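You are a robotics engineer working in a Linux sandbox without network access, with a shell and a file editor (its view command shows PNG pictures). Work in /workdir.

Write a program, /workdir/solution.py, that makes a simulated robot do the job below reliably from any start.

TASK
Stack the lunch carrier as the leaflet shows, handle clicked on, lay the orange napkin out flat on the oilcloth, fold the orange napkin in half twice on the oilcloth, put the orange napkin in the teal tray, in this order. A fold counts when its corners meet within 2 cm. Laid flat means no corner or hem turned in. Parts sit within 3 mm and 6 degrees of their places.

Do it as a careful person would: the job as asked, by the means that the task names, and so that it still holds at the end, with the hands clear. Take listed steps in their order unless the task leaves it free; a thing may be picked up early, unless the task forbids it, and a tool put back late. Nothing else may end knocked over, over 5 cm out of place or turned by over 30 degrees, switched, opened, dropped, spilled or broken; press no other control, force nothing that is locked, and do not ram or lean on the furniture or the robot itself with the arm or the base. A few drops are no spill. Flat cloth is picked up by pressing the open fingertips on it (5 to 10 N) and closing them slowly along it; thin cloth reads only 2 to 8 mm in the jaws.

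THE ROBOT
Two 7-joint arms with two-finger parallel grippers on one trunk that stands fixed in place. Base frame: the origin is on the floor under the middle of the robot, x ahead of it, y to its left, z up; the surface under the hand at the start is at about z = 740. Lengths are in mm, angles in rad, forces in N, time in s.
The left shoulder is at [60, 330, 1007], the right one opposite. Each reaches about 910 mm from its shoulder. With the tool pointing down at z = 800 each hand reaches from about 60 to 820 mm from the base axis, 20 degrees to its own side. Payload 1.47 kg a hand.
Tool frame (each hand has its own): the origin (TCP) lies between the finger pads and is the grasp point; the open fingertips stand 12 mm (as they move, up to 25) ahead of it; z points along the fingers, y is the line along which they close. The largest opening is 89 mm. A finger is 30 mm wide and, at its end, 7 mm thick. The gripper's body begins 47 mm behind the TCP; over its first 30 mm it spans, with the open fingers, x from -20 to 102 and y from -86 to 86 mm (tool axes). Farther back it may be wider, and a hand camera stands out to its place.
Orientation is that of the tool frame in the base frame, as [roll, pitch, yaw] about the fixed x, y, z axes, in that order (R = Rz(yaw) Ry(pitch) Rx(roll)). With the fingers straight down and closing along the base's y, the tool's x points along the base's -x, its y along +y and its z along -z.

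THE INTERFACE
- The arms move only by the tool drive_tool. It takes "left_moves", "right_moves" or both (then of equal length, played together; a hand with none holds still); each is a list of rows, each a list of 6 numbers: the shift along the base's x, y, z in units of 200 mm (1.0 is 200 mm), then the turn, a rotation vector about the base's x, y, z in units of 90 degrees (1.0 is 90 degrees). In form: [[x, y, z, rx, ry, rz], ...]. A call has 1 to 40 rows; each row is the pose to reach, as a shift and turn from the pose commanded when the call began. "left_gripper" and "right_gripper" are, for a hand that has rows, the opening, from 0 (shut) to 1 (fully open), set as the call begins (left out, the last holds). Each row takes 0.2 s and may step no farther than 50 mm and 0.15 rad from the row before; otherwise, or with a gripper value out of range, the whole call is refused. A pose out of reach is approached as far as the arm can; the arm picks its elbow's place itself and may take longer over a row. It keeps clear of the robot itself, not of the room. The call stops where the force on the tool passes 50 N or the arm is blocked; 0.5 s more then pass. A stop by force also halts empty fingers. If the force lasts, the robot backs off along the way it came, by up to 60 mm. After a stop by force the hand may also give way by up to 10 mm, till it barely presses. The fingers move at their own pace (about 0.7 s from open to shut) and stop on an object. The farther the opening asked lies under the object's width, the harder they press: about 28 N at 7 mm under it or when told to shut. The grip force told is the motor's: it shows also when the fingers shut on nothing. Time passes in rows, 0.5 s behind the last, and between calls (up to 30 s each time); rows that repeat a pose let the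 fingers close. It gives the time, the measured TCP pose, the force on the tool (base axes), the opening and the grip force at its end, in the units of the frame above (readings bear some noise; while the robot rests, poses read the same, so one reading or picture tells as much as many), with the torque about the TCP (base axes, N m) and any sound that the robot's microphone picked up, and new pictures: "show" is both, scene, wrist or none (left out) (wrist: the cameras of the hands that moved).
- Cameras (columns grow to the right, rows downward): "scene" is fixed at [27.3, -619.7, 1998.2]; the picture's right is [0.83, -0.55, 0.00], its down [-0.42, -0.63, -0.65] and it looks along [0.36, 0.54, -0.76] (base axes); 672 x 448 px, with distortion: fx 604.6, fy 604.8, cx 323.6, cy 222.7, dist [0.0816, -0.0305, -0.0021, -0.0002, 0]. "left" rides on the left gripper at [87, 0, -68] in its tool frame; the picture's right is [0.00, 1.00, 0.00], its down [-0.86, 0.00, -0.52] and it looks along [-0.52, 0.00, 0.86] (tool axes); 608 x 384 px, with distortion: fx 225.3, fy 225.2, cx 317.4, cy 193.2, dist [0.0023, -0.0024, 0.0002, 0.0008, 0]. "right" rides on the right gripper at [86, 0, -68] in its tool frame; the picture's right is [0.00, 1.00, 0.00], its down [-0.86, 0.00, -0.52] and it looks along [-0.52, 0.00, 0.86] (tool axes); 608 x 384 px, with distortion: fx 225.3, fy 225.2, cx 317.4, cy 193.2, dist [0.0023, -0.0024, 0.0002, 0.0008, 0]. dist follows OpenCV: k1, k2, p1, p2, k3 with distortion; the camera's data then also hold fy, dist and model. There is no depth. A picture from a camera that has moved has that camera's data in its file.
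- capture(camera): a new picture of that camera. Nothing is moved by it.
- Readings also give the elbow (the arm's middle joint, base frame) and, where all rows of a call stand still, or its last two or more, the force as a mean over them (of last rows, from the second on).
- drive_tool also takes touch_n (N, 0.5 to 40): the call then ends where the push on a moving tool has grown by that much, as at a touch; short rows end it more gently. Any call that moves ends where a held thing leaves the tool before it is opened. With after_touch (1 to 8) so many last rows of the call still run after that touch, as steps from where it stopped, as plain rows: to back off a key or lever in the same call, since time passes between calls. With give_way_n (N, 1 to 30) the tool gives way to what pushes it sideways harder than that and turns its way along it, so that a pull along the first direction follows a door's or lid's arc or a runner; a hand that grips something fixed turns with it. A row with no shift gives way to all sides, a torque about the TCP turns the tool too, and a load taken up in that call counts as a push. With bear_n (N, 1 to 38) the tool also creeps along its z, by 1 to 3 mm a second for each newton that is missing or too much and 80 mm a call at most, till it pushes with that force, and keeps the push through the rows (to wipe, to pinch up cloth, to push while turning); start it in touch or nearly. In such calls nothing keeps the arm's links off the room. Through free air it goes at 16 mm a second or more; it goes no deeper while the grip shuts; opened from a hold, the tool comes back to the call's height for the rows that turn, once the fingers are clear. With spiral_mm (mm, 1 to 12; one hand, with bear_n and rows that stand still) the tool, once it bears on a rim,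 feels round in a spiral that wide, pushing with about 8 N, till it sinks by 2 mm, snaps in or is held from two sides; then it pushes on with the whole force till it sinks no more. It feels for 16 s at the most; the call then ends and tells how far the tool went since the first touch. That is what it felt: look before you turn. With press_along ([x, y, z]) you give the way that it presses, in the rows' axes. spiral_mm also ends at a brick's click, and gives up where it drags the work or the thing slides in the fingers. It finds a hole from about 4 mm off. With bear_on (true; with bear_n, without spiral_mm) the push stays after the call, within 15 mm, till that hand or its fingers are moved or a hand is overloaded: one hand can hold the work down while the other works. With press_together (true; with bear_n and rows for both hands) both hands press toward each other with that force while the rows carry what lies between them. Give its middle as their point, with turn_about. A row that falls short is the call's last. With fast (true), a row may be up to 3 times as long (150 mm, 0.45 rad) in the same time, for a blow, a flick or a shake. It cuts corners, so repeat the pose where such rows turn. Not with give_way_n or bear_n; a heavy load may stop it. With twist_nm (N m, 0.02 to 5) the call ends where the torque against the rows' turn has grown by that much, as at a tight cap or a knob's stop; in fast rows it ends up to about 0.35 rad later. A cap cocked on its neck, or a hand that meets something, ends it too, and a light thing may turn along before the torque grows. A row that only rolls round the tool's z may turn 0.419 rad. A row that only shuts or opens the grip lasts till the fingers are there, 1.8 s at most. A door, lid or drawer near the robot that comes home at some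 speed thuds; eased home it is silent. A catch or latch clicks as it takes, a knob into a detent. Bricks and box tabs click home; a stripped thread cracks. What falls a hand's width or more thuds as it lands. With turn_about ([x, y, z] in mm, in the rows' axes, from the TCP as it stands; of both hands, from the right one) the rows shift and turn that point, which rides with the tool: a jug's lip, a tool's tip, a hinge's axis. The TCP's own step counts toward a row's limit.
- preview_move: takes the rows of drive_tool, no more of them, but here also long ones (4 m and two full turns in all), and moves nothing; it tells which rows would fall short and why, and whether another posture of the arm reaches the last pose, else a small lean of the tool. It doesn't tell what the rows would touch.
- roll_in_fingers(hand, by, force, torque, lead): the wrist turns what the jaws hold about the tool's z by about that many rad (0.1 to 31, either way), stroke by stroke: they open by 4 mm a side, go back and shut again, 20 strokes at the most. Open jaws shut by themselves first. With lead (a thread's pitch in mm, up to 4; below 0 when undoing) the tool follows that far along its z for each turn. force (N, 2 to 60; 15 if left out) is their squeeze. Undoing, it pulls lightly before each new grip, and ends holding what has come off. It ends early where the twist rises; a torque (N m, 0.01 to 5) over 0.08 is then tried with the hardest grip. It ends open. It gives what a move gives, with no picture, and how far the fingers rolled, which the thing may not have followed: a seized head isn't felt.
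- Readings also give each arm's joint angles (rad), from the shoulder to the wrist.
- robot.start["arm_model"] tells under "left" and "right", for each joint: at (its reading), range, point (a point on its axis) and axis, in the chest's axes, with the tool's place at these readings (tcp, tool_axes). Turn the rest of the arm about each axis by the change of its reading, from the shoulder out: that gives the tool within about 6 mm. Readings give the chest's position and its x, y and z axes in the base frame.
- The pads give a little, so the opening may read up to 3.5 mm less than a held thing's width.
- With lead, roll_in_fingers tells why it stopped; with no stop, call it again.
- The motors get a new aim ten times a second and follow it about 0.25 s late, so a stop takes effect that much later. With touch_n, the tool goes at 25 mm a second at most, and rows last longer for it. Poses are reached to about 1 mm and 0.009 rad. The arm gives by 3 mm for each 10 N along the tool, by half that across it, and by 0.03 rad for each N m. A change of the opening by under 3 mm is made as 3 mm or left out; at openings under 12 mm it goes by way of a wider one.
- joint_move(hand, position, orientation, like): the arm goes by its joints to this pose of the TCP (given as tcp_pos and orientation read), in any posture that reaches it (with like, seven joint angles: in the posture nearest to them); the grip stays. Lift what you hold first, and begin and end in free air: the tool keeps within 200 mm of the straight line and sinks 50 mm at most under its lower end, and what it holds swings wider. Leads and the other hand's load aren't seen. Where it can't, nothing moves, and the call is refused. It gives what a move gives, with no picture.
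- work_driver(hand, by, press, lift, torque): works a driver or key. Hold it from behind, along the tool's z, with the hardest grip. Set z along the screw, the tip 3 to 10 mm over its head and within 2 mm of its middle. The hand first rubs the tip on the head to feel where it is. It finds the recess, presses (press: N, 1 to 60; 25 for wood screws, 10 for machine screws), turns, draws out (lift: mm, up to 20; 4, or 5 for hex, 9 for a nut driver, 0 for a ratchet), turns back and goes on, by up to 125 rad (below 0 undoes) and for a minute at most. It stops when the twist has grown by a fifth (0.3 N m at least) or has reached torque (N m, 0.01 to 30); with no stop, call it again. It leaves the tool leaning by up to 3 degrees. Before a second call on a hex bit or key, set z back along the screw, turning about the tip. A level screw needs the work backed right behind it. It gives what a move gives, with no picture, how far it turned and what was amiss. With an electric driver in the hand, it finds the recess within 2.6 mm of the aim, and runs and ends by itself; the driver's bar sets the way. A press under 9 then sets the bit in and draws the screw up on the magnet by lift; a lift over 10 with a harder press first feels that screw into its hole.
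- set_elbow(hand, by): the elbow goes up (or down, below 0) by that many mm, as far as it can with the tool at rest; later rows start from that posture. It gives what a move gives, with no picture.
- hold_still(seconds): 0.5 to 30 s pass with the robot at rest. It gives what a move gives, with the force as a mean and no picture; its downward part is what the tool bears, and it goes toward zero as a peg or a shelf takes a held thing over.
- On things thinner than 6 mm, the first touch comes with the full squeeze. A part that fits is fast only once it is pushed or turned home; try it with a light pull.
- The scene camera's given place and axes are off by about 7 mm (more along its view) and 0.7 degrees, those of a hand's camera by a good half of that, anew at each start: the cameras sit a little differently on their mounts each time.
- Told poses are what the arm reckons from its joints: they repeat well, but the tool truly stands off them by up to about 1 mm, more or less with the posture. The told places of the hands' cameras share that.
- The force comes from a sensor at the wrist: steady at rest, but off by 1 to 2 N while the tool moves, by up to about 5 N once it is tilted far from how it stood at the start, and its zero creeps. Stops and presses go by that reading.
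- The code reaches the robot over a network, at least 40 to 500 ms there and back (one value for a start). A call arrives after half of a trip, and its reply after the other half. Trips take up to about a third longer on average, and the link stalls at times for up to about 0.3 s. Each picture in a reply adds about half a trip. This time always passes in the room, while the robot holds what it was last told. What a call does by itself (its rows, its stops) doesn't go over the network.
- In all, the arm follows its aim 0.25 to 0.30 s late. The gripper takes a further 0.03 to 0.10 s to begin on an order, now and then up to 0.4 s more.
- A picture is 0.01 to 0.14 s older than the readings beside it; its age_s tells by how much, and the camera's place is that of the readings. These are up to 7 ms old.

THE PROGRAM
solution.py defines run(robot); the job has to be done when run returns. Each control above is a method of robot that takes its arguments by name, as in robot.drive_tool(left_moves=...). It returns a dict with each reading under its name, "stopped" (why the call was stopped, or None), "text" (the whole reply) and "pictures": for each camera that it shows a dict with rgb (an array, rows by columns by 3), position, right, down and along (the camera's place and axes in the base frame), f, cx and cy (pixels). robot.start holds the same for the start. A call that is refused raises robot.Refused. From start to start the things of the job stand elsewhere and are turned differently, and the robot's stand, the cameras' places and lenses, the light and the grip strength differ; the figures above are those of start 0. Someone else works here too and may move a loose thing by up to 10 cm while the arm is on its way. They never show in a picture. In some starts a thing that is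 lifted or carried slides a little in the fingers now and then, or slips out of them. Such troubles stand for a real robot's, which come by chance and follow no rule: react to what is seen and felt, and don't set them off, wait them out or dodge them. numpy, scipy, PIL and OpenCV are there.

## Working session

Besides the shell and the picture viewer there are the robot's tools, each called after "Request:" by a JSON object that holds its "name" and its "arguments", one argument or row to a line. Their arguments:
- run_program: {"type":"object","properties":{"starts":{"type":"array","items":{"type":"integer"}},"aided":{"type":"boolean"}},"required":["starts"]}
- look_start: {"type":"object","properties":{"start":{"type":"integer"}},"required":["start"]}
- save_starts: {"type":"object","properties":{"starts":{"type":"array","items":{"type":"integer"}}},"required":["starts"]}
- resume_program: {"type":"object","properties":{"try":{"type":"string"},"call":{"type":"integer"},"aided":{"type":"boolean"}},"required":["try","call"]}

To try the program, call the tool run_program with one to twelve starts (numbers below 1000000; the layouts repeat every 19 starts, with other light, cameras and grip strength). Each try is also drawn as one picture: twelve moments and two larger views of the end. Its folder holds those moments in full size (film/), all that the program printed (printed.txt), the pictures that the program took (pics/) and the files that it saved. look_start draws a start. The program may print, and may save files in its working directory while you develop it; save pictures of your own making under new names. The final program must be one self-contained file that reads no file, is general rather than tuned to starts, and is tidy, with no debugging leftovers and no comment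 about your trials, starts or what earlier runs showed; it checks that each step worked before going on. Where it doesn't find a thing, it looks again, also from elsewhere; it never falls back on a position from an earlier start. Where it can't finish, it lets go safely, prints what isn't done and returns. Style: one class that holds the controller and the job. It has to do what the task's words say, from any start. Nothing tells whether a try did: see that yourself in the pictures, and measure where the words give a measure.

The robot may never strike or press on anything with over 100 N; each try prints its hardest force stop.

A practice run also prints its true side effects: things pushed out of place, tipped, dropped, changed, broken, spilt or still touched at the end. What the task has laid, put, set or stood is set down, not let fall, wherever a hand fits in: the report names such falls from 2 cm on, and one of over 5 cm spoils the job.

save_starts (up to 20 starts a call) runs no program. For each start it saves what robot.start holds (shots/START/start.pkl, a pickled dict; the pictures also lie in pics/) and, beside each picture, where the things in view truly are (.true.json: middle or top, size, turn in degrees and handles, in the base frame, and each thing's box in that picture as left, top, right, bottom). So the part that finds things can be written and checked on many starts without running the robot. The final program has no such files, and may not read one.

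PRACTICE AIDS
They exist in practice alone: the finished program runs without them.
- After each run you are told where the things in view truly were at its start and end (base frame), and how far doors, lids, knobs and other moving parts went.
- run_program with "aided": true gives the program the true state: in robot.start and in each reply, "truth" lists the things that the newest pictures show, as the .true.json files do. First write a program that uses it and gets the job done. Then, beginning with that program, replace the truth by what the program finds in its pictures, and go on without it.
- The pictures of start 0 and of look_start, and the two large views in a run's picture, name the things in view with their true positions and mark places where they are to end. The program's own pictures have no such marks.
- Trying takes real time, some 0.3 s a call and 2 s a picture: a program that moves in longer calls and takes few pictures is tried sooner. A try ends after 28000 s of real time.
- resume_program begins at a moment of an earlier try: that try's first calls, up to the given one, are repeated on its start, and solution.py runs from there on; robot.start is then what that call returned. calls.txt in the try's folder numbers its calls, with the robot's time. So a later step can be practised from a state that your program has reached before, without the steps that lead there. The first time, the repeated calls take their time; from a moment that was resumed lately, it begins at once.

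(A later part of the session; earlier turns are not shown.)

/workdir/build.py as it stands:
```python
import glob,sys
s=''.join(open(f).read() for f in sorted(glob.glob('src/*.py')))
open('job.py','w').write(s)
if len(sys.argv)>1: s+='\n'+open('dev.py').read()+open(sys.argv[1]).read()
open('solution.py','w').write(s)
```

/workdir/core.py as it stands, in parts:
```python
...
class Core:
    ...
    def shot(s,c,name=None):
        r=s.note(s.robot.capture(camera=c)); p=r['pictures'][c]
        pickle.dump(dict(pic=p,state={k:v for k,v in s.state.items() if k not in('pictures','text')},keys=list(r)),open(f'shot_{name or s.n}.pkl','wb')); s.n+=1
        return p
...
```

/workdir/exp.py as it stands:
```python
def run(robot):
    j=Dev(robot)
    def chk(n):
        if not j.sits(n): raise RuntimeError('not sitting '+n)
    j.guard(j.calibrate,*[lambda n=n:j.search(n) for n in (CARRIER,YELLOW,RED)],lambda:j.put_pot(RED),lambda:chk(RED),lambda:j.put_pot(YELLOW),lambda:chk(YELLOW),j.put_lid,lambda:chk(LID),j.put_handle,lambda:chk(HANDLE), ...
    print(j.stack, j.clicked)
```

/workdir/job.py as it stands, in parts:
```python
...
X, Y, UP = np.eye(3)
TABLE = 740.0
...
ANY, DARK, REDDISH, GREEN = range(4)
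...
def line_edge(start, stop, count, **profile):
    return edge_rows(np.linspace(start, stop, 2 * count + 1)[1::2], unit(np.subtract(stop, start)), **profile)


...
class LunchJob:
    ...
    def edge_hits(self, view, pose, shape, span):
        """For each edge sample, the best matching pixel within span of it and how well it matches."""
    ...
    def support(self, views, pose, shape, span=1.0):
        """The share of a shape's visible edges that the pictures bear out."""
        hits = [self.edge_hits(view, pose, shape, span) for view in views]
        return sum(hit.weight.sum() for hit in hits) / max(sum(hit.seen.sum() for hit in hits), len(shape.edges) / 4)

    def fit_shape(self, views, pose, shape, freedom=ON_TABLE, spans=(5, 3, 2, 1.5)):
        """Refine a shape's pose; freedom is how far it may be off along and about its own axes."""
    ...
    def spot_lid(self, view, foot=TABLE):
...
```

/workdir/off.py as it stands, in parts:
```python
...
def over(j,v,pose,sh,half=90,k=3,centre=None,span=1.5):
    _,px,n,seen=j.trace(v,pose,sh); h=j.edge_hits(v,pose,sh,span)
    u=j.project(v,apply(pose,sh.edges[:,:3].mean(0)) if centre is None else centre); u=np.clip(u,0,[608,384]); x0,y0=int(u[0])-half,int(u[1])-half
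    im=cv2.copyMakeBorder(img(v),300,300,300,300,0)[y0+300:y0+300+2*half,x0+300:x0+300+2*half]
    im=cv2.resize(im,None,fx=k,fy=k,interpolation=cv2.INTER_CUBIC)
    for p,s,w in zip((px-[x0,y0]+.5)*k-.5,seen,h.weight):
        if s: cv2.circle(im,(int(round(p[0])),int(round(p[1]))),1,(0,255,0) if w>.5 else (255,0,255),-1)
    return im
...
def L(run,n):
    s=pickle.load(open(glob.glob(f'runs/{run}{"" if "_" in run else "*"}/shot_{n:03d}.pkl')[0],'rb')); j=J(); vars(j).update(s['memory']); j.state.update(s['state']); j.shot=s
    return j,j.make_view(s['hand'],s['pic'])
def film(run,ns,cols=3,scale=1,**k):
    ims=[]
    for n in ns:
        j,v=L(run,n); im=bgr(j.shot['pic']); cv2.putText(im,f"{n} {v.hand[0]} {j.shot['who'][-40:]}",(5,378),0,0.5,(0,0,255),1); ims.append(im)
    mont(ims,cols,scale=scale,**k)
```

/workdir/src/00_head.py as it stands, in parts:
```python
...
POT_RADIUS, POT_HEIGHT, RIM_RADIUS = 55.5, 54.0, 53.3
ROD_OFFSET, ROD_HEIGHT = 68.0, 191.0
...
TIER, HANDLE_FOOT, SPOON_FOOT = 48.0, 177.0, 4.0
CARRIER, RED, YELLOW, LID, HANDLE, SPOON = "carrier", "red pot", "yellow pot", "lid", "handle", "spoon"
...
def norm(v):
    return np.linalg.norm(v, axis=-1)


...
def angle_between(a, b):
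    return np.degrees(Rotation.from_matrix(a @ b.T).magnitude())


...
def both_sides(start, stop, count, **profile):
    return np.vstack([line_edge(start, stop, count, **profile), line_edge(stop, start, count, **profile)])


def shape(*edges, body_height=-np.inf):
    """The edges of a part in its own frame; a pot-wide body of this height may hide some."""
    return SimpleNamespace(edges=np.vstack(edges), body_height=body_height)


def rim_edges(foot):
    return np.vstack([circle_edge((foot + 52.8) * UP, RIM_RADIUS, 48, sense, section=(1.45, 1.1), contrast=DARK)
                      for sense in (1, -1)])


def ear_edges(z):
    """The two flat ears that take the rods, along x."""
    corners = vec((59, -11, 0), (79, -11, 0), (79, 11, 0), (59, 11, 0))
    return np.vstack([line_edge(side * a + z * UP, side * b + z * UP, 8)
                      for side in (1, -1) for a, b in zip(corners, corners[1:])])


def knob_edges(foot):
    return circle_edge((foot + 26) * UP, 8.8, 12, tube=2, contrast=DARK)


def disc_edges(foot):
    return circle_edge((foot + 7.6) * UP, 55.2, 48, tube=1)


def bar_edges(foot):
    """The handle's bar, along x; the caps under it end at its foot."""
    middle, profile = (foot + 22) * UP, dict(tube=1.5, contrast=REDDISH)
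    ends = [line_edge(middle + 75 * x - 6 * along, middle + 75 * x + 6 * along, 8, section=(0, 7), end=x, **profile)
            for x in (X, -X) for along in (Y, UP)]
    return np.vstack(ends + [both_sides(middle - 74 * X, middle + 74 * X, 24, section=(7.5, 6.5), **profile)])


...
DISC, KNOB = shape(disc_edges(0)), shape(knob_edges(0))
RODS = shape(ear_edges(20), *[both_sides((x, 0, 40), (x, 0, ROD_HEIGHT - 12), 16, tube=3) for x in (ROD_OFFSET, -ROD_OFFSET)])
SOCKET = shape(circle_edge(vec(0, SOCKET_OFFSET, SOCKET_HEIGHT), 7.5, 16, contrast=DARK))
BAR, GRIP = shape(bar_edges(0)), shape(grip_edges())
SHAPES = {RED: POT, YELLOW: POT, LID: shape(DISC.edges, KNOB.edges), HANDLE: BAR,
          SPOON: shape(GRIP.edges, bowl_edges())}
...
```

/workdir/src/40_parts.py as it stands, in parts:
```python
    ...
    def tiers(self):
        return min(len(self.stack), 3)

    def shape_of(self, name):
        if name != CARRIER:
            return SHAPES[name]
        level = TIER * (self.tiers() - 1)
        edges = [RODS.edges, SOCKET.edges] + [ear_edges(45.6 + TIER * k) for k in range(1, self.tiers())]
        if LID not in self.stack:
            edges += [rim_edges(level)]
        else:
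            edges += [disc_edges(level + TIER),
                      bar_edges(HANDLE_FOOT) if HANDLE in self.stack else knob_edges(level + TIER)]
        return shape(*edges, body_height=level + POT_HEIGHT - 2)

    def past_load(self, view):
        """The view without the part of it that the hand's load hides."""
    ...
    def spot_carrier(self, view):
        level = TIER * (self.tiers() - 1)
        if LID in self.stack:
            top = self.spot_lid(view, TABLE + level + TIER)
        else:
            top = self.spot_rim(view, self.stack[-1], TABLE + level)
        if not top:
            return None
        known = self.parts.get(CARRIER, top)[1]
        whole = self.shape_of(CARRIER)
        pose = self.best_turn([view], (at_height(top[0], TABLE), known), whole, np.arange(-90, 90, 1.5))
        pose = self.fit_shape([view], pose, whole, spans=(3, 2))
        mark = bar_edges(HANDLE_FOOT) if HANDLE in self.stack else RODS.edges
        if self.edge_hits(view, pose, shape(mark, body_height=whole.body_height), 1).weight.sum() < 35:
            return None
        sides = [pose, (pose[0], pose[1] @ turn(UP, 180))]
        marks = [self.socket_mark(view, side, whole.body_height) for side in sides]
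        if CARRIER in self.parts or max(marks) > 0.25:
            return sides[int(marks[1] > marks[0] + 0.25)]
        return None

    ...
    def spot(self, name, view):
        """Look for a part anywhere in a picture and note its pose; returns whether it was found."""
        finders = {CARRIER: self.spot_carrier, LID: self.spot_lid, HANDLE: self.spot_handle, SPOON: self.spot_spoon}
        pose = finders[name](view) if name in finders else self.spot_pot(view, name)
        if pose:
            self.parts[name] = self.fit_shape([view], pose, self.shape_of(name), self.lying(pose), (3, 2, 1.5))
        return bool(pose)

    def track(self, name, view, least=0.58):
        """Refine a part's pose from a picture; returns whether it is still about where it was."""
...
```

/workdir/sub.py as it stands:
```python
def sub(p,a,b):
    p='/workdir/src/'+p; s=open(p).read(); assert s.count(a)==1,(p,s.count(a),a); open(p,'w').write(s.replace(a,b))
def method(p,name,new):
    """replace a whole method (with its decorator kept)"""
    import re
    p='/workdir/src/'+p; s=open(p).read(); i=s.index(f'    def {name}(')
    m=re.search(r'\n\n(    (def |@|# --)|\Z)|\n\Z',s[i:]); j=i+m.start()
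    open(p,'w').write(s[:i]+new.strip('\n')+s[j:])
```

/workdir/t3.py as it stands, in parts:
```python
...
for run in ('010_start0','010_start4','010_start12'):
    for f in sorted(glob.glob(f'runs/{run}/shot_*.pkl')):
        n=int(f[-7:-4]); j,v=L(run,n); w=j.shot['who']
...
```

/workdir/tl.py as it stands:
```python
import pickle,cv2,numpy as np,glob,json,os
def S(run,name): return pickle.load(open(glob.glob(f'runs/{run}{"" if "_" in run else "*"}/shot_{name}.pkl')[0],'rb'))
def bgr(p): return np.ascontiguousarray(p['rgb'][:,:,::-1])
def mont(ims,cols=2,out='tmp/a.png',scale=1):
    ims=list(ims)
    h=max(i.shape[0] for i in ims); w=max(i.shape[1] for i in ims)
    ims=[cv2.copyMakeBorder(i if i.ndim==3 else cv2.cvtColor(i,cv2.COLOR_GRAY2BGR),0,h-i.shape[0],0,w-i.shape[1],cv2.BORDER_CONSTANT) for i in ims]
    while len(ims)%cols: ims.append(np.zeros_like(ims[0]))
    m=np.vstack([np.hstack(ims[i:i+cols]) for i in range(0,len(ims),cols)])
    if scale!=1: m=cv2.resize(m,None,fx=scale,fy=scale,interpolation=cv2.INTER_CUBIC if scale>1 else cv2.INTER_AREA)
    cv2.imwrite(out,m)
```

View /workdir/tmp/a.png

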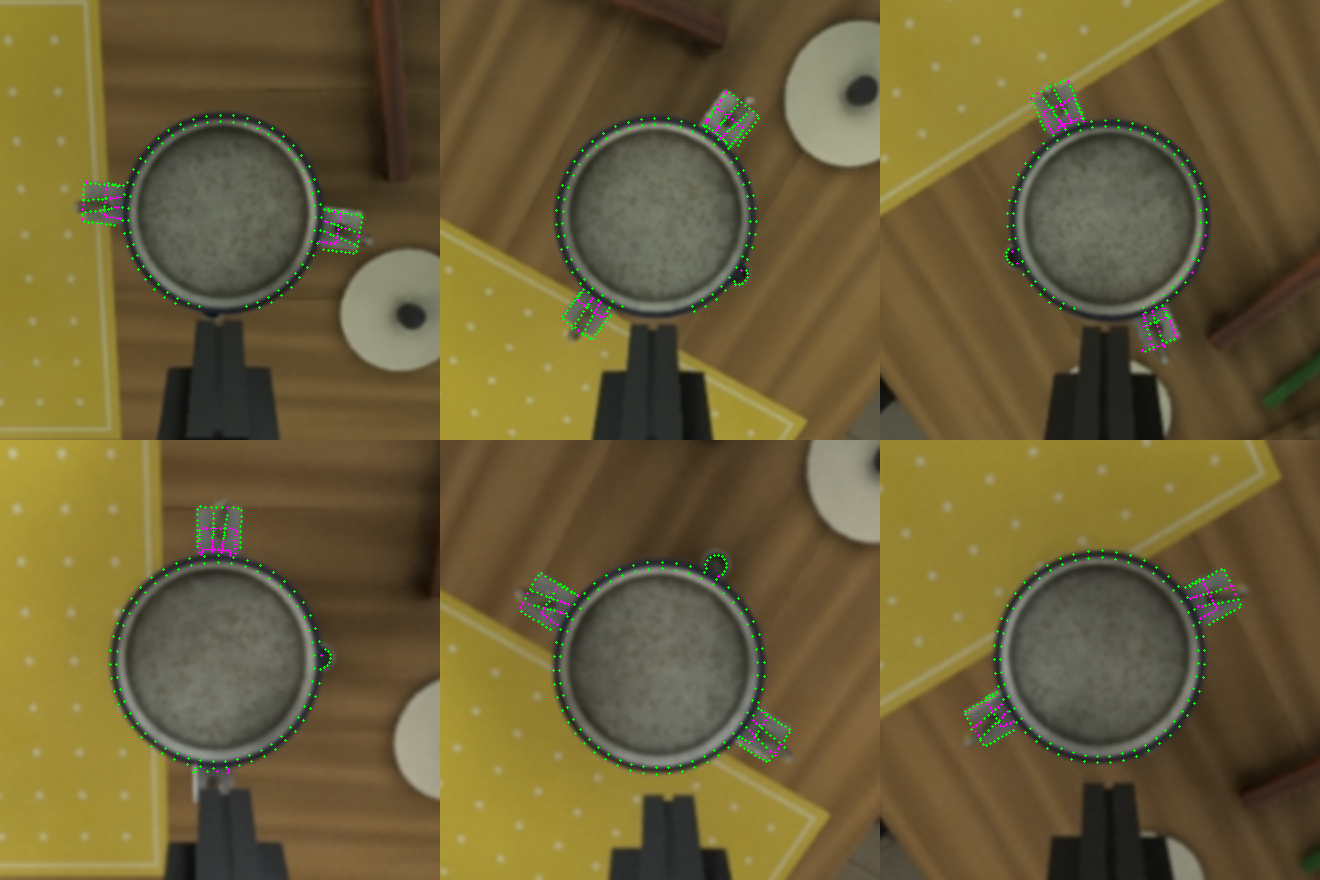

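```bash
cd /workdir && cat > t1.py <<'E'
from sub import *
H='00_head.py';P='40_parts.py'
sub(H,'''RODS = shape(ear_edges(20), *[both_sides((x, 0, 40), (x, 0, ROD_HEIGHT - 12), 16, tube=3) for x in (ROD_OFFSET, -ROD_OFFSET)])
''','')
sub(H,'''def knob_edges(foot):''','''def rod_edges(z):
    """The topmost ears, at a height, and the rods above them."""
    rods = [both_sides((x, 0, z + 12), (x, 0, ROD_HEIGHT - 12), int((ROD_HEIGHT - z) / 10), tube=3)
            for x in (ROD_OFFSET, -ROD_OFFSET)]
    return np.vstack(rods + [ear_edges(z)])


def knob_edges(foot):''')
method(P,'shape_of','''
    def carrier_edges(self):
        """The edges that show the carrier's turn, those of its round top, and the height of its body."""
        level = TIER * (self.tiers() - 1)
        marks = bar_edges(HANDLE_FOOT) if HANDLE in self.stack else rod_edges(level + 45.6 if level else 20)
        if LID not in self.stack:
            top = [rim_edges(level)]
        else:
            top = [disc_edges(level + TIER)] + [knob_edges(level + TIER)] * (HANDLE not in self.stack)
        return marks, np.vstack(top), level + POT_HEIGHT - 2

    def shape_of(self, name):
        if name != CARRIER:
            return SHAPES[name]
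        marks, top, height = self.carrier_edges()
        return shape(marks, top, SOCKET.edges, body_height=height)
''')
sub(P,'''        mark = bar_edges(HANDLE_FOOT) if HANDLE in self.stack else RODS.edges
        if self.edge_hits(view, pose, shape(mark, body_height=whole.body_height), 1).weight.sum() < 35:
''','''        if self.edge_hits(view, pose, shape(self.carrier_edges()[0], body_height=whole.body_height), 1).weight.sum() < 30:
''')
E
python t1.py; cat > t2.py <<'E'
from off import *
for run in sorted(os.listdir('runs')):
  if run[:3] in ('010','011'):
    out=[]
    for k in range(len(glob.glob(f'runs/{run}/shot_*'))):
        j,v=L(run,k); who=j.shot['who']
        if CARRIER not in j.parts: continue
        if 'line_up' in who:
            old=j.parts[CARRIER]; ok=j.track(CARRIER,v); vv=j.past_load(v)
            out.append('T%d:%.2f'%(len(j.stack),j.support([vv],j.parts[CARRIER],j.shape_of(CARRIER))))
        elif len(j.stack)>1 and 'look_at' in who:
            old=j.parts[CARRIER]; ok=j.spot(CARRIER,v); p=j.parts[CARRIER]
            out.append('S%d:%d,%.0f(%.1f %.1f)'%(len(j.stack),ok,j.edge_hits(v,p,shape(j.carrier_edges()[0],body_height=j.carrier_edges()[2]),1).weight.sum(),norm(p[0]-old[0]),angle_between(p[1],old[1])))
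    print(run,*out)
E
python t2.py
```

```text
010_start0 T1:0.89 T2:0.78 S3:1,48(0.7 0.1) T3:0.90 S4:1,45(0.5 0.5) T4:0.98 S5:0,22(0.0 0.0) S5:0,6(0.0 0.0) S5:0,21(0.0 0.0) S5:0,4(0.0 0.0)
010_start12 T1:0.68 T1:0.68 T1:0.70 T1:0.68
010_start4 T1:0.71 T2:0.88 T2:0.86 T2:0.84 T2:0.82
010_start8 T1:0.78 T2:0.69 T2:0.67 S3:1,56(1.1 0.4) T3:0.91 S4:1,47(1.2 0.1) T4:1.00 S5:0,23(0.0 0.0) S5:0,14(0.0 0.0) S5:1,43(0.9 0.7) S5:0,22(0.0 0.0) S5:0,22(0.0 0.0) S5:0,11(0.0 0.0) S5:1,40(1.5 0.4) S5:0,11(0.0 0.0)
011_start0 T1:0.87 S2:1,50(0.8 0.3) T2:0.81 S3:0,28(0.0 0.0) S3:1,52(0.9 0.3) S3:1,47(0.2 0.2)
011_start12 T1:0.68 S2:1,68(0.2 0.2) T2:0.69 S3:1,52(2.4 0.4) S3:1,48(2.7 0.3) S3:1,41(2.1 0.5)
011_start13 T1:0.84 S2:1,74(2.1 0.3) T2:0.81 S3:1,58(1.1 0.2) S3:1,61(0.9 0.1) S3:1,48(1.6 0.1)
011_start4 T1:0.77 S2:1,78(1.9 0.5) T2:0.84 S3:1,58(1.2 0.4) S3:1,59(1.1 0.4) S3:1,55(1.5 0.5)
011_start8 T1:0.79 S2:1,72(0.8 0.1) T2:0.77 S3:1,57(1.5 0.1) S3:1,51(0.8 0.1) S3:1,50(1.9 0.0)
011_start9 T1:0.68 S2:1,67(1.2 0.2) T2:0.83 S3:1,57(1.8 0.0) S3:1,53(1.0 0.0) S3:1,58(2.4 0.0)
```

```bash
cd /workdir && cat > t1.py <<'E'
from off import *
ims=[]
for run,ks in (('010_start0',(24,25,27)),('010_start8',(25,26,27))):
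    for k in ks:
        j,v=L(run,k); p=j.parts[CARRIER]; sh=j.shape_of(CARRIER)
        top=j.spot_lid(v,TABLE+144)
        print(run,k,j.stack[-1],top and top[0],p[0],j.support([v],p,sh))
        ims.append(over(j,v,p,sh,half=110,k=2))
mont(ims,3)
E
python t1.py
```

```text
010_start0 24 handle [547.88  38.17 884.  ] [547.21  37.71 739.96] 0.9150624805026584
010_start0 25 handle [547.65  38.19 884.  ] [547.21  37.71 739.96] 0.516420846033578
010_start0 27 handle [547.74  38.02 884.  ] [547.21  37.71 739.96] 0.43580111861228943
010_start8 25 lid None [613.87 -79.47 740.08] 0.19461864536091433
010_start8 26 lid None [615.71 -79.69 740.1 ] 0.4778084931550203
010_start8 27 lid None [615.71 -79.69 740.1 ] 0.3776765139597767
```

View /workdir/tmp/a.png

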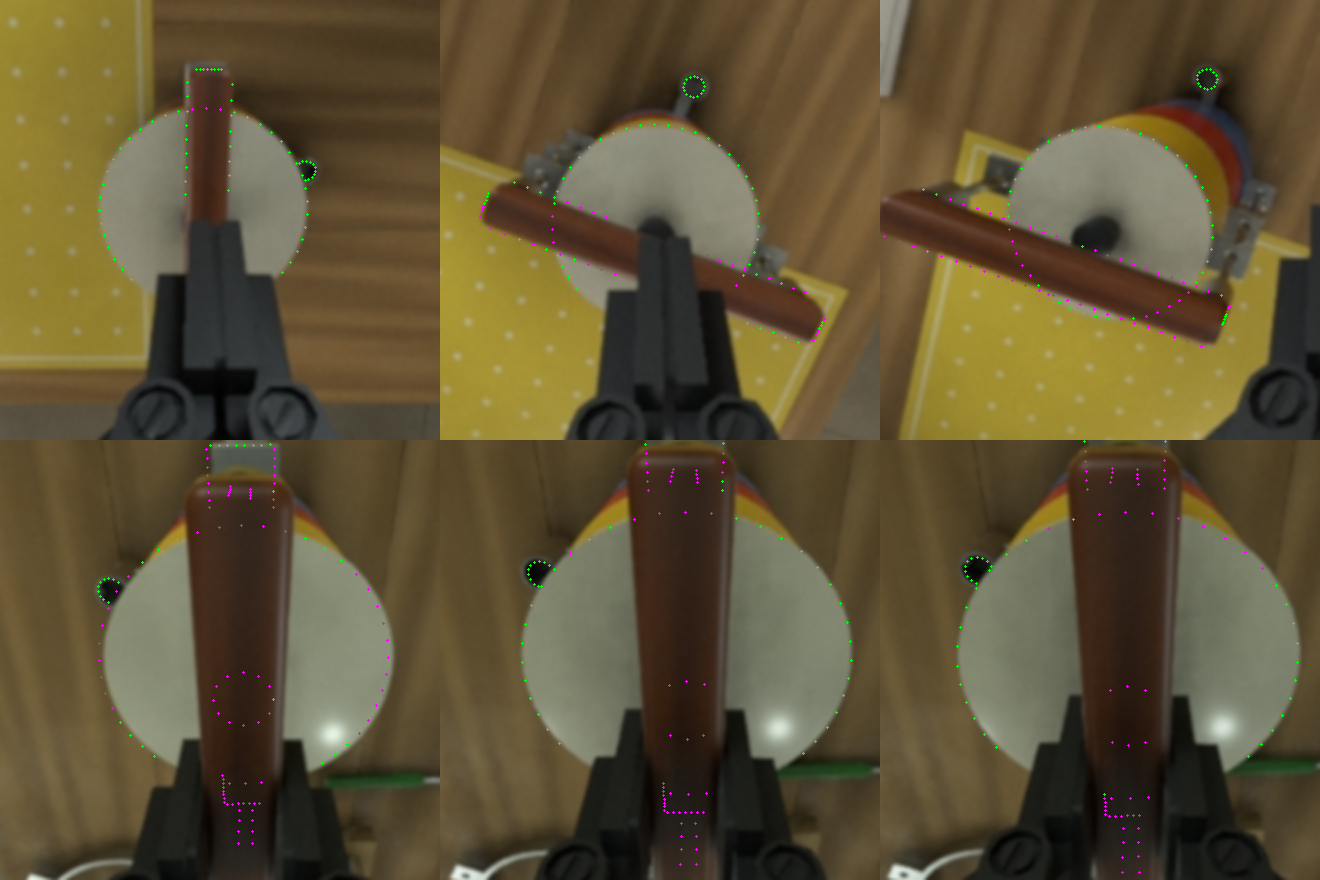

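```bash
cd /workdir && cat > t1.py <<'E'
from off import *
V=[]
for run,ks in (('010_start0',range(24,32)),('010_start8',range(28,36))):
    for k in ks:
        try: j,v=L(run,k)
        except: continue
        if HANDLE in j.stack: V.append((run,j,v))
def bar(tube,hw,hh,zc,L=77):
    middle, profile = zc * UP, dict(tube=tube, contrast=REDDISH)
    ends = [line_edge(middle + (L-tube) * x - 4 * along, middle + (L-tube) * x + 4 * along, 8, section=(0, hh-tube), end=x, **profile) for x in (X, -X) for along in (Y, UP)]
    return shape(np.vstack(ends + [both_sides(middle - 72 * X, middle + 72 * X, 24, section=(hw-tube, hh-tube), **profile)]))
res=[]
for tube in (2,3,4,5):
  for hh in (6,7,8):
    for hw in (8.5,9):
      s=0
      for run in ('010_start0','010_start8'):
        vs=[v for r,j,v in V if r==run]; j=[j for r,j,v in V if r==run][0]
        sh=bar(tube,hw,hh,177+30-hh); p=j.fit_shape(vs,j.parts[CARRIER],sh,(2,2,2,.01,.01,2),(3,2,1.5)); s+=j.support(vs,p,sh,0.5)/2
      res.append((round(s,3),tube,hh,hw,(p[0]-j.parts[CARRIER][0]).round(1)))
for r in sorted(res,key=lambda r:-r[0])[:8]: print(r)
E
python t1.py
```

```text
(np.float64(0.741), 4, 7, 8.5, array([-1.4, -0. , -0.7]))
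(np.float64(0.74), 5, 8, 8.5, array([-1.4, -0.1,  0.2]))
(np.float64(0.721), 5, 7, 8.5, array([-1.4,  0.1, -0.4]))
(np.float64(0.719), 3, 6, 8.5, array([-1.4, -0. , -1.5]))
(np.float64(0.704), 2, 6, 8.5, array([-1.4, -0.1, -1.8]))
(np.float64(0.703), 5, 7, 9, array([-1.3,  0.1, -0.7]))
(np.float64(0.702), 4, 6, 9, array([-1.3,  0.1, -1.4]))
(np.float64(0.682), 3, 7, 8.5, array([-1.3, -0.2, -0.9]))
```

```bash
cd /workdir && cat > t1.py <<'E'
from sub import *
H='00_head.py'
sub(H,'''    middle, profile = (foot + 22) * UP, dict(tube=1.5, contrast=REDDISH)
    ends = [line_edge(middle + 75 * x - 6 * along, middle + 75 * x + 6 * along, 8, section=(0, 7), end=x, **profile)
            for x in (X, -X) for along in (Y, UP)]
    return np.vstack(ends + [both_sides(middle - 74 * X, middle + 74 * X, 24, section=(7.5, 6.5), **profile)])
''','''    middle, profile = (foot + 22) * UP, dict(tube=4.5, contrast=REDDISH)
    ends = [line_edge(middle + 72.5 * x - 4 * along, middle + 72.5 * x + 4 * along, 8, section=(0, 3.3), end=x, **profile)
            for x in (X, -X) for along in (Y, UP)]
    return np.vstack(ends + [both_sides(middle - 72 * X, middle + 72 * X, 24, section=(4.2, 3.3), **profile)])
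''')
E
python t1.py; python t2.py | head -4; python build.py exp.py; grep -n "capture" runs/011_start9/calls.txt | tail -4
```

```text
010_start0 T1:0.89 T2:0.78 S3:1,48(0.7 0.1) T3:0.90 S4:1,45(0.5 0.5) T4:0.98 S5:0,22(0.0 0.0) S5:1,39(0.6 0.5) S5:0,52(0.0 0.0) S5:1,57(0.6 0.1)
010_start12 T1:0.68 T1:0.68 T1:0.70 T1:0.68
010_start4 T1:0.71 T2:0.88 T2:0.86 T2:0.84 T2:0.82
010_start8 T1:0.78 T2:0.69 T2:0.67 S3:1,56(1.1 0.4) T3:0.91 S4:1,47(1.2 0.1) T4:1.00 S5:1,46(1.2 0.4) S5:0,9(0.0 0.0) S5:1,52(1.0 0.4) S5:0,20(0.0 0.0) S5:1,34(1.0 0.2) S5:0,26(0.0 0.0) S5:1,62(1.6 0.4) S5:0,18(0.0 0.0)
48:48 97.1 s capture
55:55 109.9 s capture
57:57 113.8 s capture
59:59 119.6 s capture
```

Request:
{"name": "run_program", "arguments": {
  "starts": [0,9,12,8]
}}

```text
start 0: the program ran to its end; ended at 263 s after 128 calls; force stops 0; side effects: none; picture: runs/012_start0/film.png
truly, at the start (base frame, mm): lunch carrier middle [547.0, 21.0, 835.0], turned -1.0 degrees; red lunch pot middle [388.0, -11.0, 767.0], turned -90.0 degrees; yellow lunch pot middle [702.0, -30.0, 767.0], turned -90.0 degrees; carrier lid middle [474.0, -176.0, 754.0], turned -88.0 degrees; lunch spoon middle [685.0, -219.0, 746.0], turned 101.0 degrees; carrier handle middle [666.0, -143.0, 755.0], turned -5.0 degrees; orange napkin middle [507.0, 633.0, 763.0], its own corners [[549.0, 615.0, 741.0], [503.0, 523.0, 741.0], [532.0, 637.0, 816.0], [439.0, 764.0, 764.0]], 21% lying open; oilcloth top [540.0, 270.0, 740.0], turned -90.0 degrees; lunch tray top [690.0, 590.0, 744.0], turned -90.0 degrees; white stave middle [568.0, -473.0, 814.0], turned -90.0 degrees; blue stave middle [568.0, -395.0, 814.0], turned -90.0 degrees; red stave middle [614.0, -473.0, 814.0],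 turned -90.0 degrees; white stave middle [614.0, -395.0, 814.0], turned -90.0 degrees; red stave middle [568.0, -317.0, 814.0], turned -90.0 degrees; tension hoop middle [444.0, -384.0, 748.0], turned -60.0 degrees; blue stave middle [614.0, -317.0, 814.0], turned -90.0 degrees
truly, at the end (base frame, mm): lunch carrier middle [547.0, 21.0, 835.0], turned -1.0 degrees; red lunch pot middle [548.0, 38.0, 815.0], turned -1.0 degrees; yellow lunch pot middle [547.0, 38.0, 863.0], turned -1.0 degrees; carrier lid middle [547.0, 38.0, 898.0], turned -69.0 degrees; lunch spoon middle [529.0, -47.0, 815.0], turned -2.0 degrees; carrier handle middle [547.0, 38.0, 932.0], turned -1.0 degrees; orange napkin middle [507.0, 633.0, 763.0], its own corners [[549.0, 615.0, 741.0], [503.0, 523.0, 741.0], [532.0, 637.0, 816.0], [439.0, 764.0, 764.0]], 21% lying open; oilcloth top [540.0, 270.0, 740.0], turned -90.0 degrees; teal tray middle [690.0, 590.0, 755.0], turned -90.0 degrees; red stave middle [568.0, -317.0, 814.0], turned -90.0 degrees; blue stave middle [614.0, -317.0, 814.0], turned -90.0 degrees; white stave middle [660.0, -317.0, 814.0], turned -90.0 degrees
['carrier', 'red pot', 'yellow pot', 'lid', 'handle', 'spoon'] True

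start 9: the program ran to its end; ended at 133 s after 69 calls; force stops 0; side effects: none; picture: runs/012_start9/film.png
truly, at the start (base frame, mm): lunch carrier middle [548.0, 49.0, 835.0], turned -85.0 degrees; red lunch pot middle [372.0, 70.0, 767.0], turned -89.0 degrees; yellow lunch pot middle [702.0, 20.0, 767.0], turned -90.0 degrees; carrier lid middle [461.0, -113.0, 754.0], turned -85.0 degrees; lunch spoon middle [637.0, -163.0, 746.0], turned 90.0 degrees; carrier handle middle [638.0, -110.0, 749.0], turned 2.0 degrees; orange napkin middle [473.0, 607.0, 763.0], its own corners [[509.0, 612.0, 741.0], [501.0, 501.0, 741.0], [527.0, 526.0, 750.0], [441.0, 727.0, 741.0]], 20% lying open; oilcloth top [540.0, 320.0, 740.0], turned -90.0 degrees; lunch tray top [690.0, 640.0, 744.0], turned -90.0 degrees; white stave middle [568.0, -423.0, 814.0], turned -90.0 degrees; red stave middle [614.0, -423.0, 814.0], turned -90.0 degrees; blue stave middle [660.0, -423.0, 814.0], turned -90.0 degrees; blue stave middle [568.0, -345.0, 814.0], turned -90.0 degrees; white stave middle [614.0, -345.0, 814.0], turned -90.0 degrees; red stave middle [660.0, -345.0, 814.0], turned -90.0 degrees; red stave middle [568.0, -267.0, 814.0], turned -90.0 degrees
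truly, at the end (base frame, mm): lunch carrier middle [548.0, 49.0, 835.0], turned -85.0 degrees; red lunch pot middle [565.0, 51.0, 815.0], turned -85.0 degrees; yellow lunch pot middle [565.0, 50.0, 863.0], turned -85.0 degrees; carrier lid middle [456.0, -120.0, 754.0], turned -64.0 degrees; lunch spoon middle [637.0, -163.0, 746.0], turned 90.0 degrees; carrier handle middle [638.0, -110.0, 749.0], turned 2.0 degrees; orange napkin middle [473.0, 607.0, 763.0], its own corners [[509.0, 612.0, 741.0], [501.0, 501.0, 741.0], [527.0, 526.0, 750.0], [441.0, 727.0, 741.0]], 20% lying open; oilcloth top [540.0, 320.0, 740.0], turned -90.0 degrees; lunch tray top [690.0, 640.0, 744.0], turned -90.0 degrees; red stave middle [568.0, -267.0, 814.0], turned -90.0 degrees; white stave middle [660.0, -267.0, 814.0], turned -90.0 degrees; blue stave middle [568.0, -345.0, 814.0], turned -90.0 degrees; white stave middle [614.0, -345.0, 814.0], turned -90.0 degrees; tension hoop middle [444.0, -334.0, 748.0], turned -60.0 degrees; red stave middle [660.0, -345.0, 814.0], turned -90.0 degrees; stave board middle [615.0, -345.0, 750.0], turned -90.0 degrees
FAIL the right arm was stopped: stopped in row 6 (right hand): the held thing left the tool; the commanded pose is now the measured one
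['carrier', 'red pot', 'yellow pot'] False

start 12: the program ran to its end; ended at 118 s after 50 calls; force stops 0; side effects: none; picture: runs/012_start12/film.png
truly, at the start (base frame, mm): lunch carrier middle [551.0, 23.0, 835.0], turned 91.0 degrees; red lunch pot middle [391.0, 30.0, 767.0], turned -99.0 degrees; yellow lunch pot middle [702.0, 20.0, 767.0], turned -90.0 degrees; carrier lid middle [470.0, -132.0, 754.0], turned -90.0 degrees; lunch spoon middle [699.0, -185.0, 746.0], turned 99.0 degrees; carrier handle middle [621.0, -107.0, 749.0], turned -9.0 degrees; orange napkin middle [457.0, 603.0, 759.0], its own corners [[503.0, 614.0, 741.0], [500.0, 485.0, 741.0], [505.0, 627.0, 769.0], [373.0, 722.0, 754.0]], 21% lying open; oilcloth top [540.0, 320.0, 740.0], turned -90.0 degrees; lunch tray top [690.0, 640.0, 744.0], turned -90.0 degrees; red stave middle [568.0, -267.0, 814.0], turned -90.0 degrees; blue stave middle [614.0, -267.0, 814.0], turned -90.0 degrees; white stave middle [660.0, -267.0, 814.0], turned -90.0 degrees
truly, at the end (base frame, mm): lunch carrier middle [551.0, 23.0, 835.0], turned 91.0 degrees; red lunch pot middle [534.0, 22.0, 815.0], turned -89.0 degrees; yellow lunch pot middle [704.0, 15.0, 767.0], turned -77.0 degrees; carrier lid middle [470.0, -132.0, 754.0], turned -90.0 degrees; lunch spoon middle [699.0, -185.0, 746.0], turned 99.0 degrees; carrier handle middle [621.0, -107.0, 749.0], turned -9.0 degrees; orange napkin middle [457.0, 603.0, 759.0], its own corners [[503.0, 614.0, 741.0], [500.0, 485.0, 741.0], [505.0, 627.0, 769.0], [373.0, 722.0, 754.0]], 21% lying open; oilcloth top [540.0, 320.0, 740.0], turned -90.0 degrees; lunch tray top [690.0, 640.0, 744.0], turned -90.0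 degrees; white stave middle [660.0, -267.0, 814.0], turned -90.0 degrees; blue stave middle [614.0, -267.0, 814.0], turned -90.0 degrees; red stave middle [568.0, -267.0, 814.0], turned -90.0 degrees; leaflet middle [907.0, -94.0, 873.0], turned -91.0 degrees; red stave middle [660.0, -345.0, 814.0], turned -90.0 degrees; white stave middle [614.0, -345.0, 814.0], turned -90.0 degrees; blue stave middle [568.0, -345.0, 814.0], turned -90.0 degrees
FAIL the right arm was stopped: stopped in row 6 (right hand): the held thing left the tool; the commanded pose is now the measured one
['carrier', 'red pot'] False

start 8: the program ran to its end; ended at 252 s after 134 calls; force stops 0; side effects: none; picture: runs/012_start8/film.png
truly, at the start (base frame, mm): lunch carrier middle [598.0, -80.0, 835.0], turned -90.0 degrees; red lunch pot middle [438.0, -41.0, 767.0], turned -100.0 degrees; yellow lunch pot middle [746.0, -82.0, 767.0], turned -87.0 degrees; carrier lid middle [520.0, -232.0, 754.0], turned -90.0 degrees; lunch spoon middle [756.0, -267.0, 746.0], turned 91.0 degrees; carrier handle middle [741.0, -201.0, 755.0], turned 4.0 degrees; orange napkin middle [519.0, 525.0, 762.0], its own corners [[570.0, 533.0, 740.0], [561.0, 433.0, 741.0], [574.0, 520.0, 788.0], [448.0, 609.0, 754.0]], 18% lying open; oilcloth top [590.0, 220.0, 740.0], turned -90.0 degrees; lunch tray top [740.0, 540.0, 744.0], turned -90.0 degrees; white stave middle [618.0, -523.0, 814.0], turned -90.0 degrees; blue stave middle [618.0, -445.0, 814.0], turned -90.0 degrees; tension hoop middle [494.0, -433.0, 748.0], turned -60.0 degrees; red stave middle [618.0, -367.0, 814.0], turned -90.0 degrees; red stave middle [664.0, -523.0, 814.0], turned -90.0 degrees;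 white stave middle [664.0, -445.0, 814.0], turned -90.0 degrees; blue stave middle [664.0, -367.0, 814.0], turned -90.0 degrees
truly, at the end (base frame, mm): lunch carrier middle [598.0, -79.0, 835.0], turned -90.0 degrees; red lunch pot middle [614.0, -78.0, 815.0], turned -90.0 degrees; yellow lunch pot middle [614.0, -78.0, 863.0], turned -90.0 degrees; carrier lid middle [615.0, -77.0, 898.0], turned -160.0 degrees; lunch spoon middle [534.0, -61.0, 815.0], turned -90.0 degrees; carrier handle middle [615.0, -79.0, 932.0], turned 90.0 degrees; orange napkin middle [519.0, 525.0, 762.0], its own corners [[570.0, 533.0, 740.0], [561.0, 433.0, 741.0], [574.0, 520.0, 788.0], [448.0, 609.0, 754.0]], 18% lying open; oilcloth top [590.0, 220.0, 740.0], turned -90.0 degrees; lunch tray top [740.0, 540.0, 744.0], turned -90.0 degrees; red stave middle [618.0, -367.0, 814.0], turned -90.0 degrees; blue stave middle [664.0, -367.0, 814.0], turned -90.0 degrees; white stave middle [710.0, -367.0, 814.0], turned -90.0 degrees; teal tray middle [740.0, 540.0, 755.0], turned -90.0 degrees; blue stave middle [618.0, -445.0, 814.0], turned -90.0 degrees; white stave middle [664.0, -445.0, 814.0], turned -90.0 degrees
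['carrier', 'red pot', 'yellow pot', 'lid', 'handle', 'spoon'] True
```

```bash
cd /workdir && ./lg 012_start8 192 | cut -c1-150; ./lg 012_start9 125 | cut -c1-170; ./lg 012_start12 112 | cut -c1-170; python -c "
from off import *
n=len(glob.glob('runs/012_start8/shot_*'))
film('012_start8',range(n-7,n-1),cols=2)
"
```

```text
[192] put_spoon/take r 5 [720.6 -265.2 796.6] F [0.2 -0.3 0. ] gap 20.1
[194] put_spoon/take r 2 [720.9 -264.8 766.8] F [-0.3 -0.1 0.2] gap 20.1 {'touch_n': 6}
[196] take/set_gap r 2 [720.9 -264.8 766.8] F [-0.2 -0.1 0.1] gap 11.9
[196] put_spoon/take r 2 [720.9 -264.4 781. ] F [0.1 -0.2 -0.4] gap 11.9
[204] hand_over_spoon/travel r 33 [480.6 60.4 1014.4] F [0.3 -1.6 -0.1] gap 11.9
[204] LOOK 028 right guard/put_spoon/hand_over_spoon
[204] gauge spoon [-0.8 -0.5 0.3] [0.7 0.6 0. ] support 0.92
[208] hand_over_spoon/travel l 15 [479.4 83.4 1169. ] F [0.2 -0.1 0. ] gap 40.1
[210] put_spoon/hand_over_spoon l 3 [480.2 83.6 1118.8] F [0. -0.1 0.2] gap 40.1 {'touch_n': 4}
[212] hand_over_spoon/set_gap l 2 [480.4 83.6 1118.7] F [0.6 -0.5 0.4] gap 6.1
[213] hand_over_spoon/set_gap r 2 [480.8 60.4 1014.5] F [0.3 -1.4 -0.1] gap 49.6
[215] put_spoon/hand_over_spoon r 5 [481.3 -29.3 954.2] F [0.4 -1.7 -0.2] gap 49.6
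[215] LOOK 029 left guard/put_spoon/hand_over_spoon
[215] LOOK 030 right guard/put_spoon/hand_over_spoon
[215] gauge spoon [-1.2 -2.8 0.6] [-1. 0.5 0. ] support 0.99
[222] park/travel r 29 [420.5 -479.9 1024.5] F [0. -0.1 -0.1] gap 49.6
[225] put_spoon/travel l 15 [533.2 52. 1108. ] F [-0.2 -0.1 0.3] gap 6.1
[225] LOOK 031 left run/guard/put_spoon
[225] track carrier True [615.5 -77.6 740. ] 90.8 support 0.65 seen 106/144
[228] guard/put_spoon l 13 [533.7 -78.9 948. ] F [0.1 -0.2 0.2] gap 6.1
[228] LOOK 032 left run/guard/put_spoon
[228] gauge spoon [-11.5 -0.9 -0. ] [0.2 -1.1 0. ] support 0.94
[228] track carrier True [616.1 -77.3 740.1] 90.2 support 0.61 seen 126/144
[230] put_spoon/lower l 5 [534.6 -63.6 935.6] F [0.3 0. -0.2] gap 6.1
[231] put_spoon/lower l 7 [534.5 -63.9 930.5] F [0.4 0. 0.6] gap 6.1 {'touch_n': 4} STOP the force on the tool changed by as much as was asked; the
[242] put_spoon/feel_in l 2 [535.2 -59.3 884.7] F [0. 0.1 0.6] gap 6.1 {'bear_n': 6, 'spiral_mm': 5, 'press_along': [0, 0, -1]} STOP it sank and bears
[242] text: the left tool went since the first touch: [0.3, 4.7, -45.9]
[243] let_go/set_gap l 2 [535.1 -59.4 884.6] F [0. 0.2 0.2] gap 18.0
[244] put_spoon/let_go l 3 [536.6 -59.1 944.5] F [0.4 -0.2 0. ] gap 18.0
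[248] park/travel l 17 [420.1 480.1 1025.5] F [0.2 0.1 0.3] gap 18.0
[252] look_at/travel r 12 [576.2 -76.7 1039.3] F [-0.2 -0.3 -0.1] gap 0.0
[252] LOOK 033 right glance/<genexpr>/look_at
[252] spot carrier True [614.4 -77.6 740. ] 90.2 [0. -0. 1.]
[126] put_lid/take r 5 [460.5 -113.1 809.1] F [0.1 -0.2 0.1] gap 44.1
[128] put_lid/take r 2 [460.2 -113.9 778.6] F [0. -0.5 0.2] gap 44.1 {'touch_n': 6}
[130] take/set_gap r 2 [460.3 -113.8 778.9] F [-0.3 -0.2 0.2] gap 22.0
[131] put_lid/take r 2 [460.1 -113.9 794.5] F [0.5 -0.3 -1. ] gap 22.0
[133] line_up/travel r 24 [466.1 -106. 1006.1] F [0.1 -0.3 0. ] gap 0.0 STOP the held thing left the tool; the commanded pose is now the
[133] text: heard: thud
[133] FAIL the right arm was stopped: stopped in row 6 (right hand): the held thing left the tool; the commanded pose is now the measured one
[112] put_pot/take r 2 [656.7 -8.5 799.1] F [0. 0.4 0.3] gap 24.1 {'touch_n': 6}
[114] take/set_gap r 2 [656.6 -8.2 799.5] F [-0.9 0.7 0.6] gap 5.2
[115] put_pot/take r 2 [655. -8.7 813.1] F [-0.5 0.2 -3.1] gap 5.2
[118] line_up/travel r 12 [639.9 -13.8 1003.4] F [0. 0.2 0.2] gap 0.0 STOP the held thing left the tool; the commanded pose is now the
[118] FAIL the right arm was stopped: stopped in row 6 (right hand): the held thing left the tool; the commanded pose is now the measured one
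```

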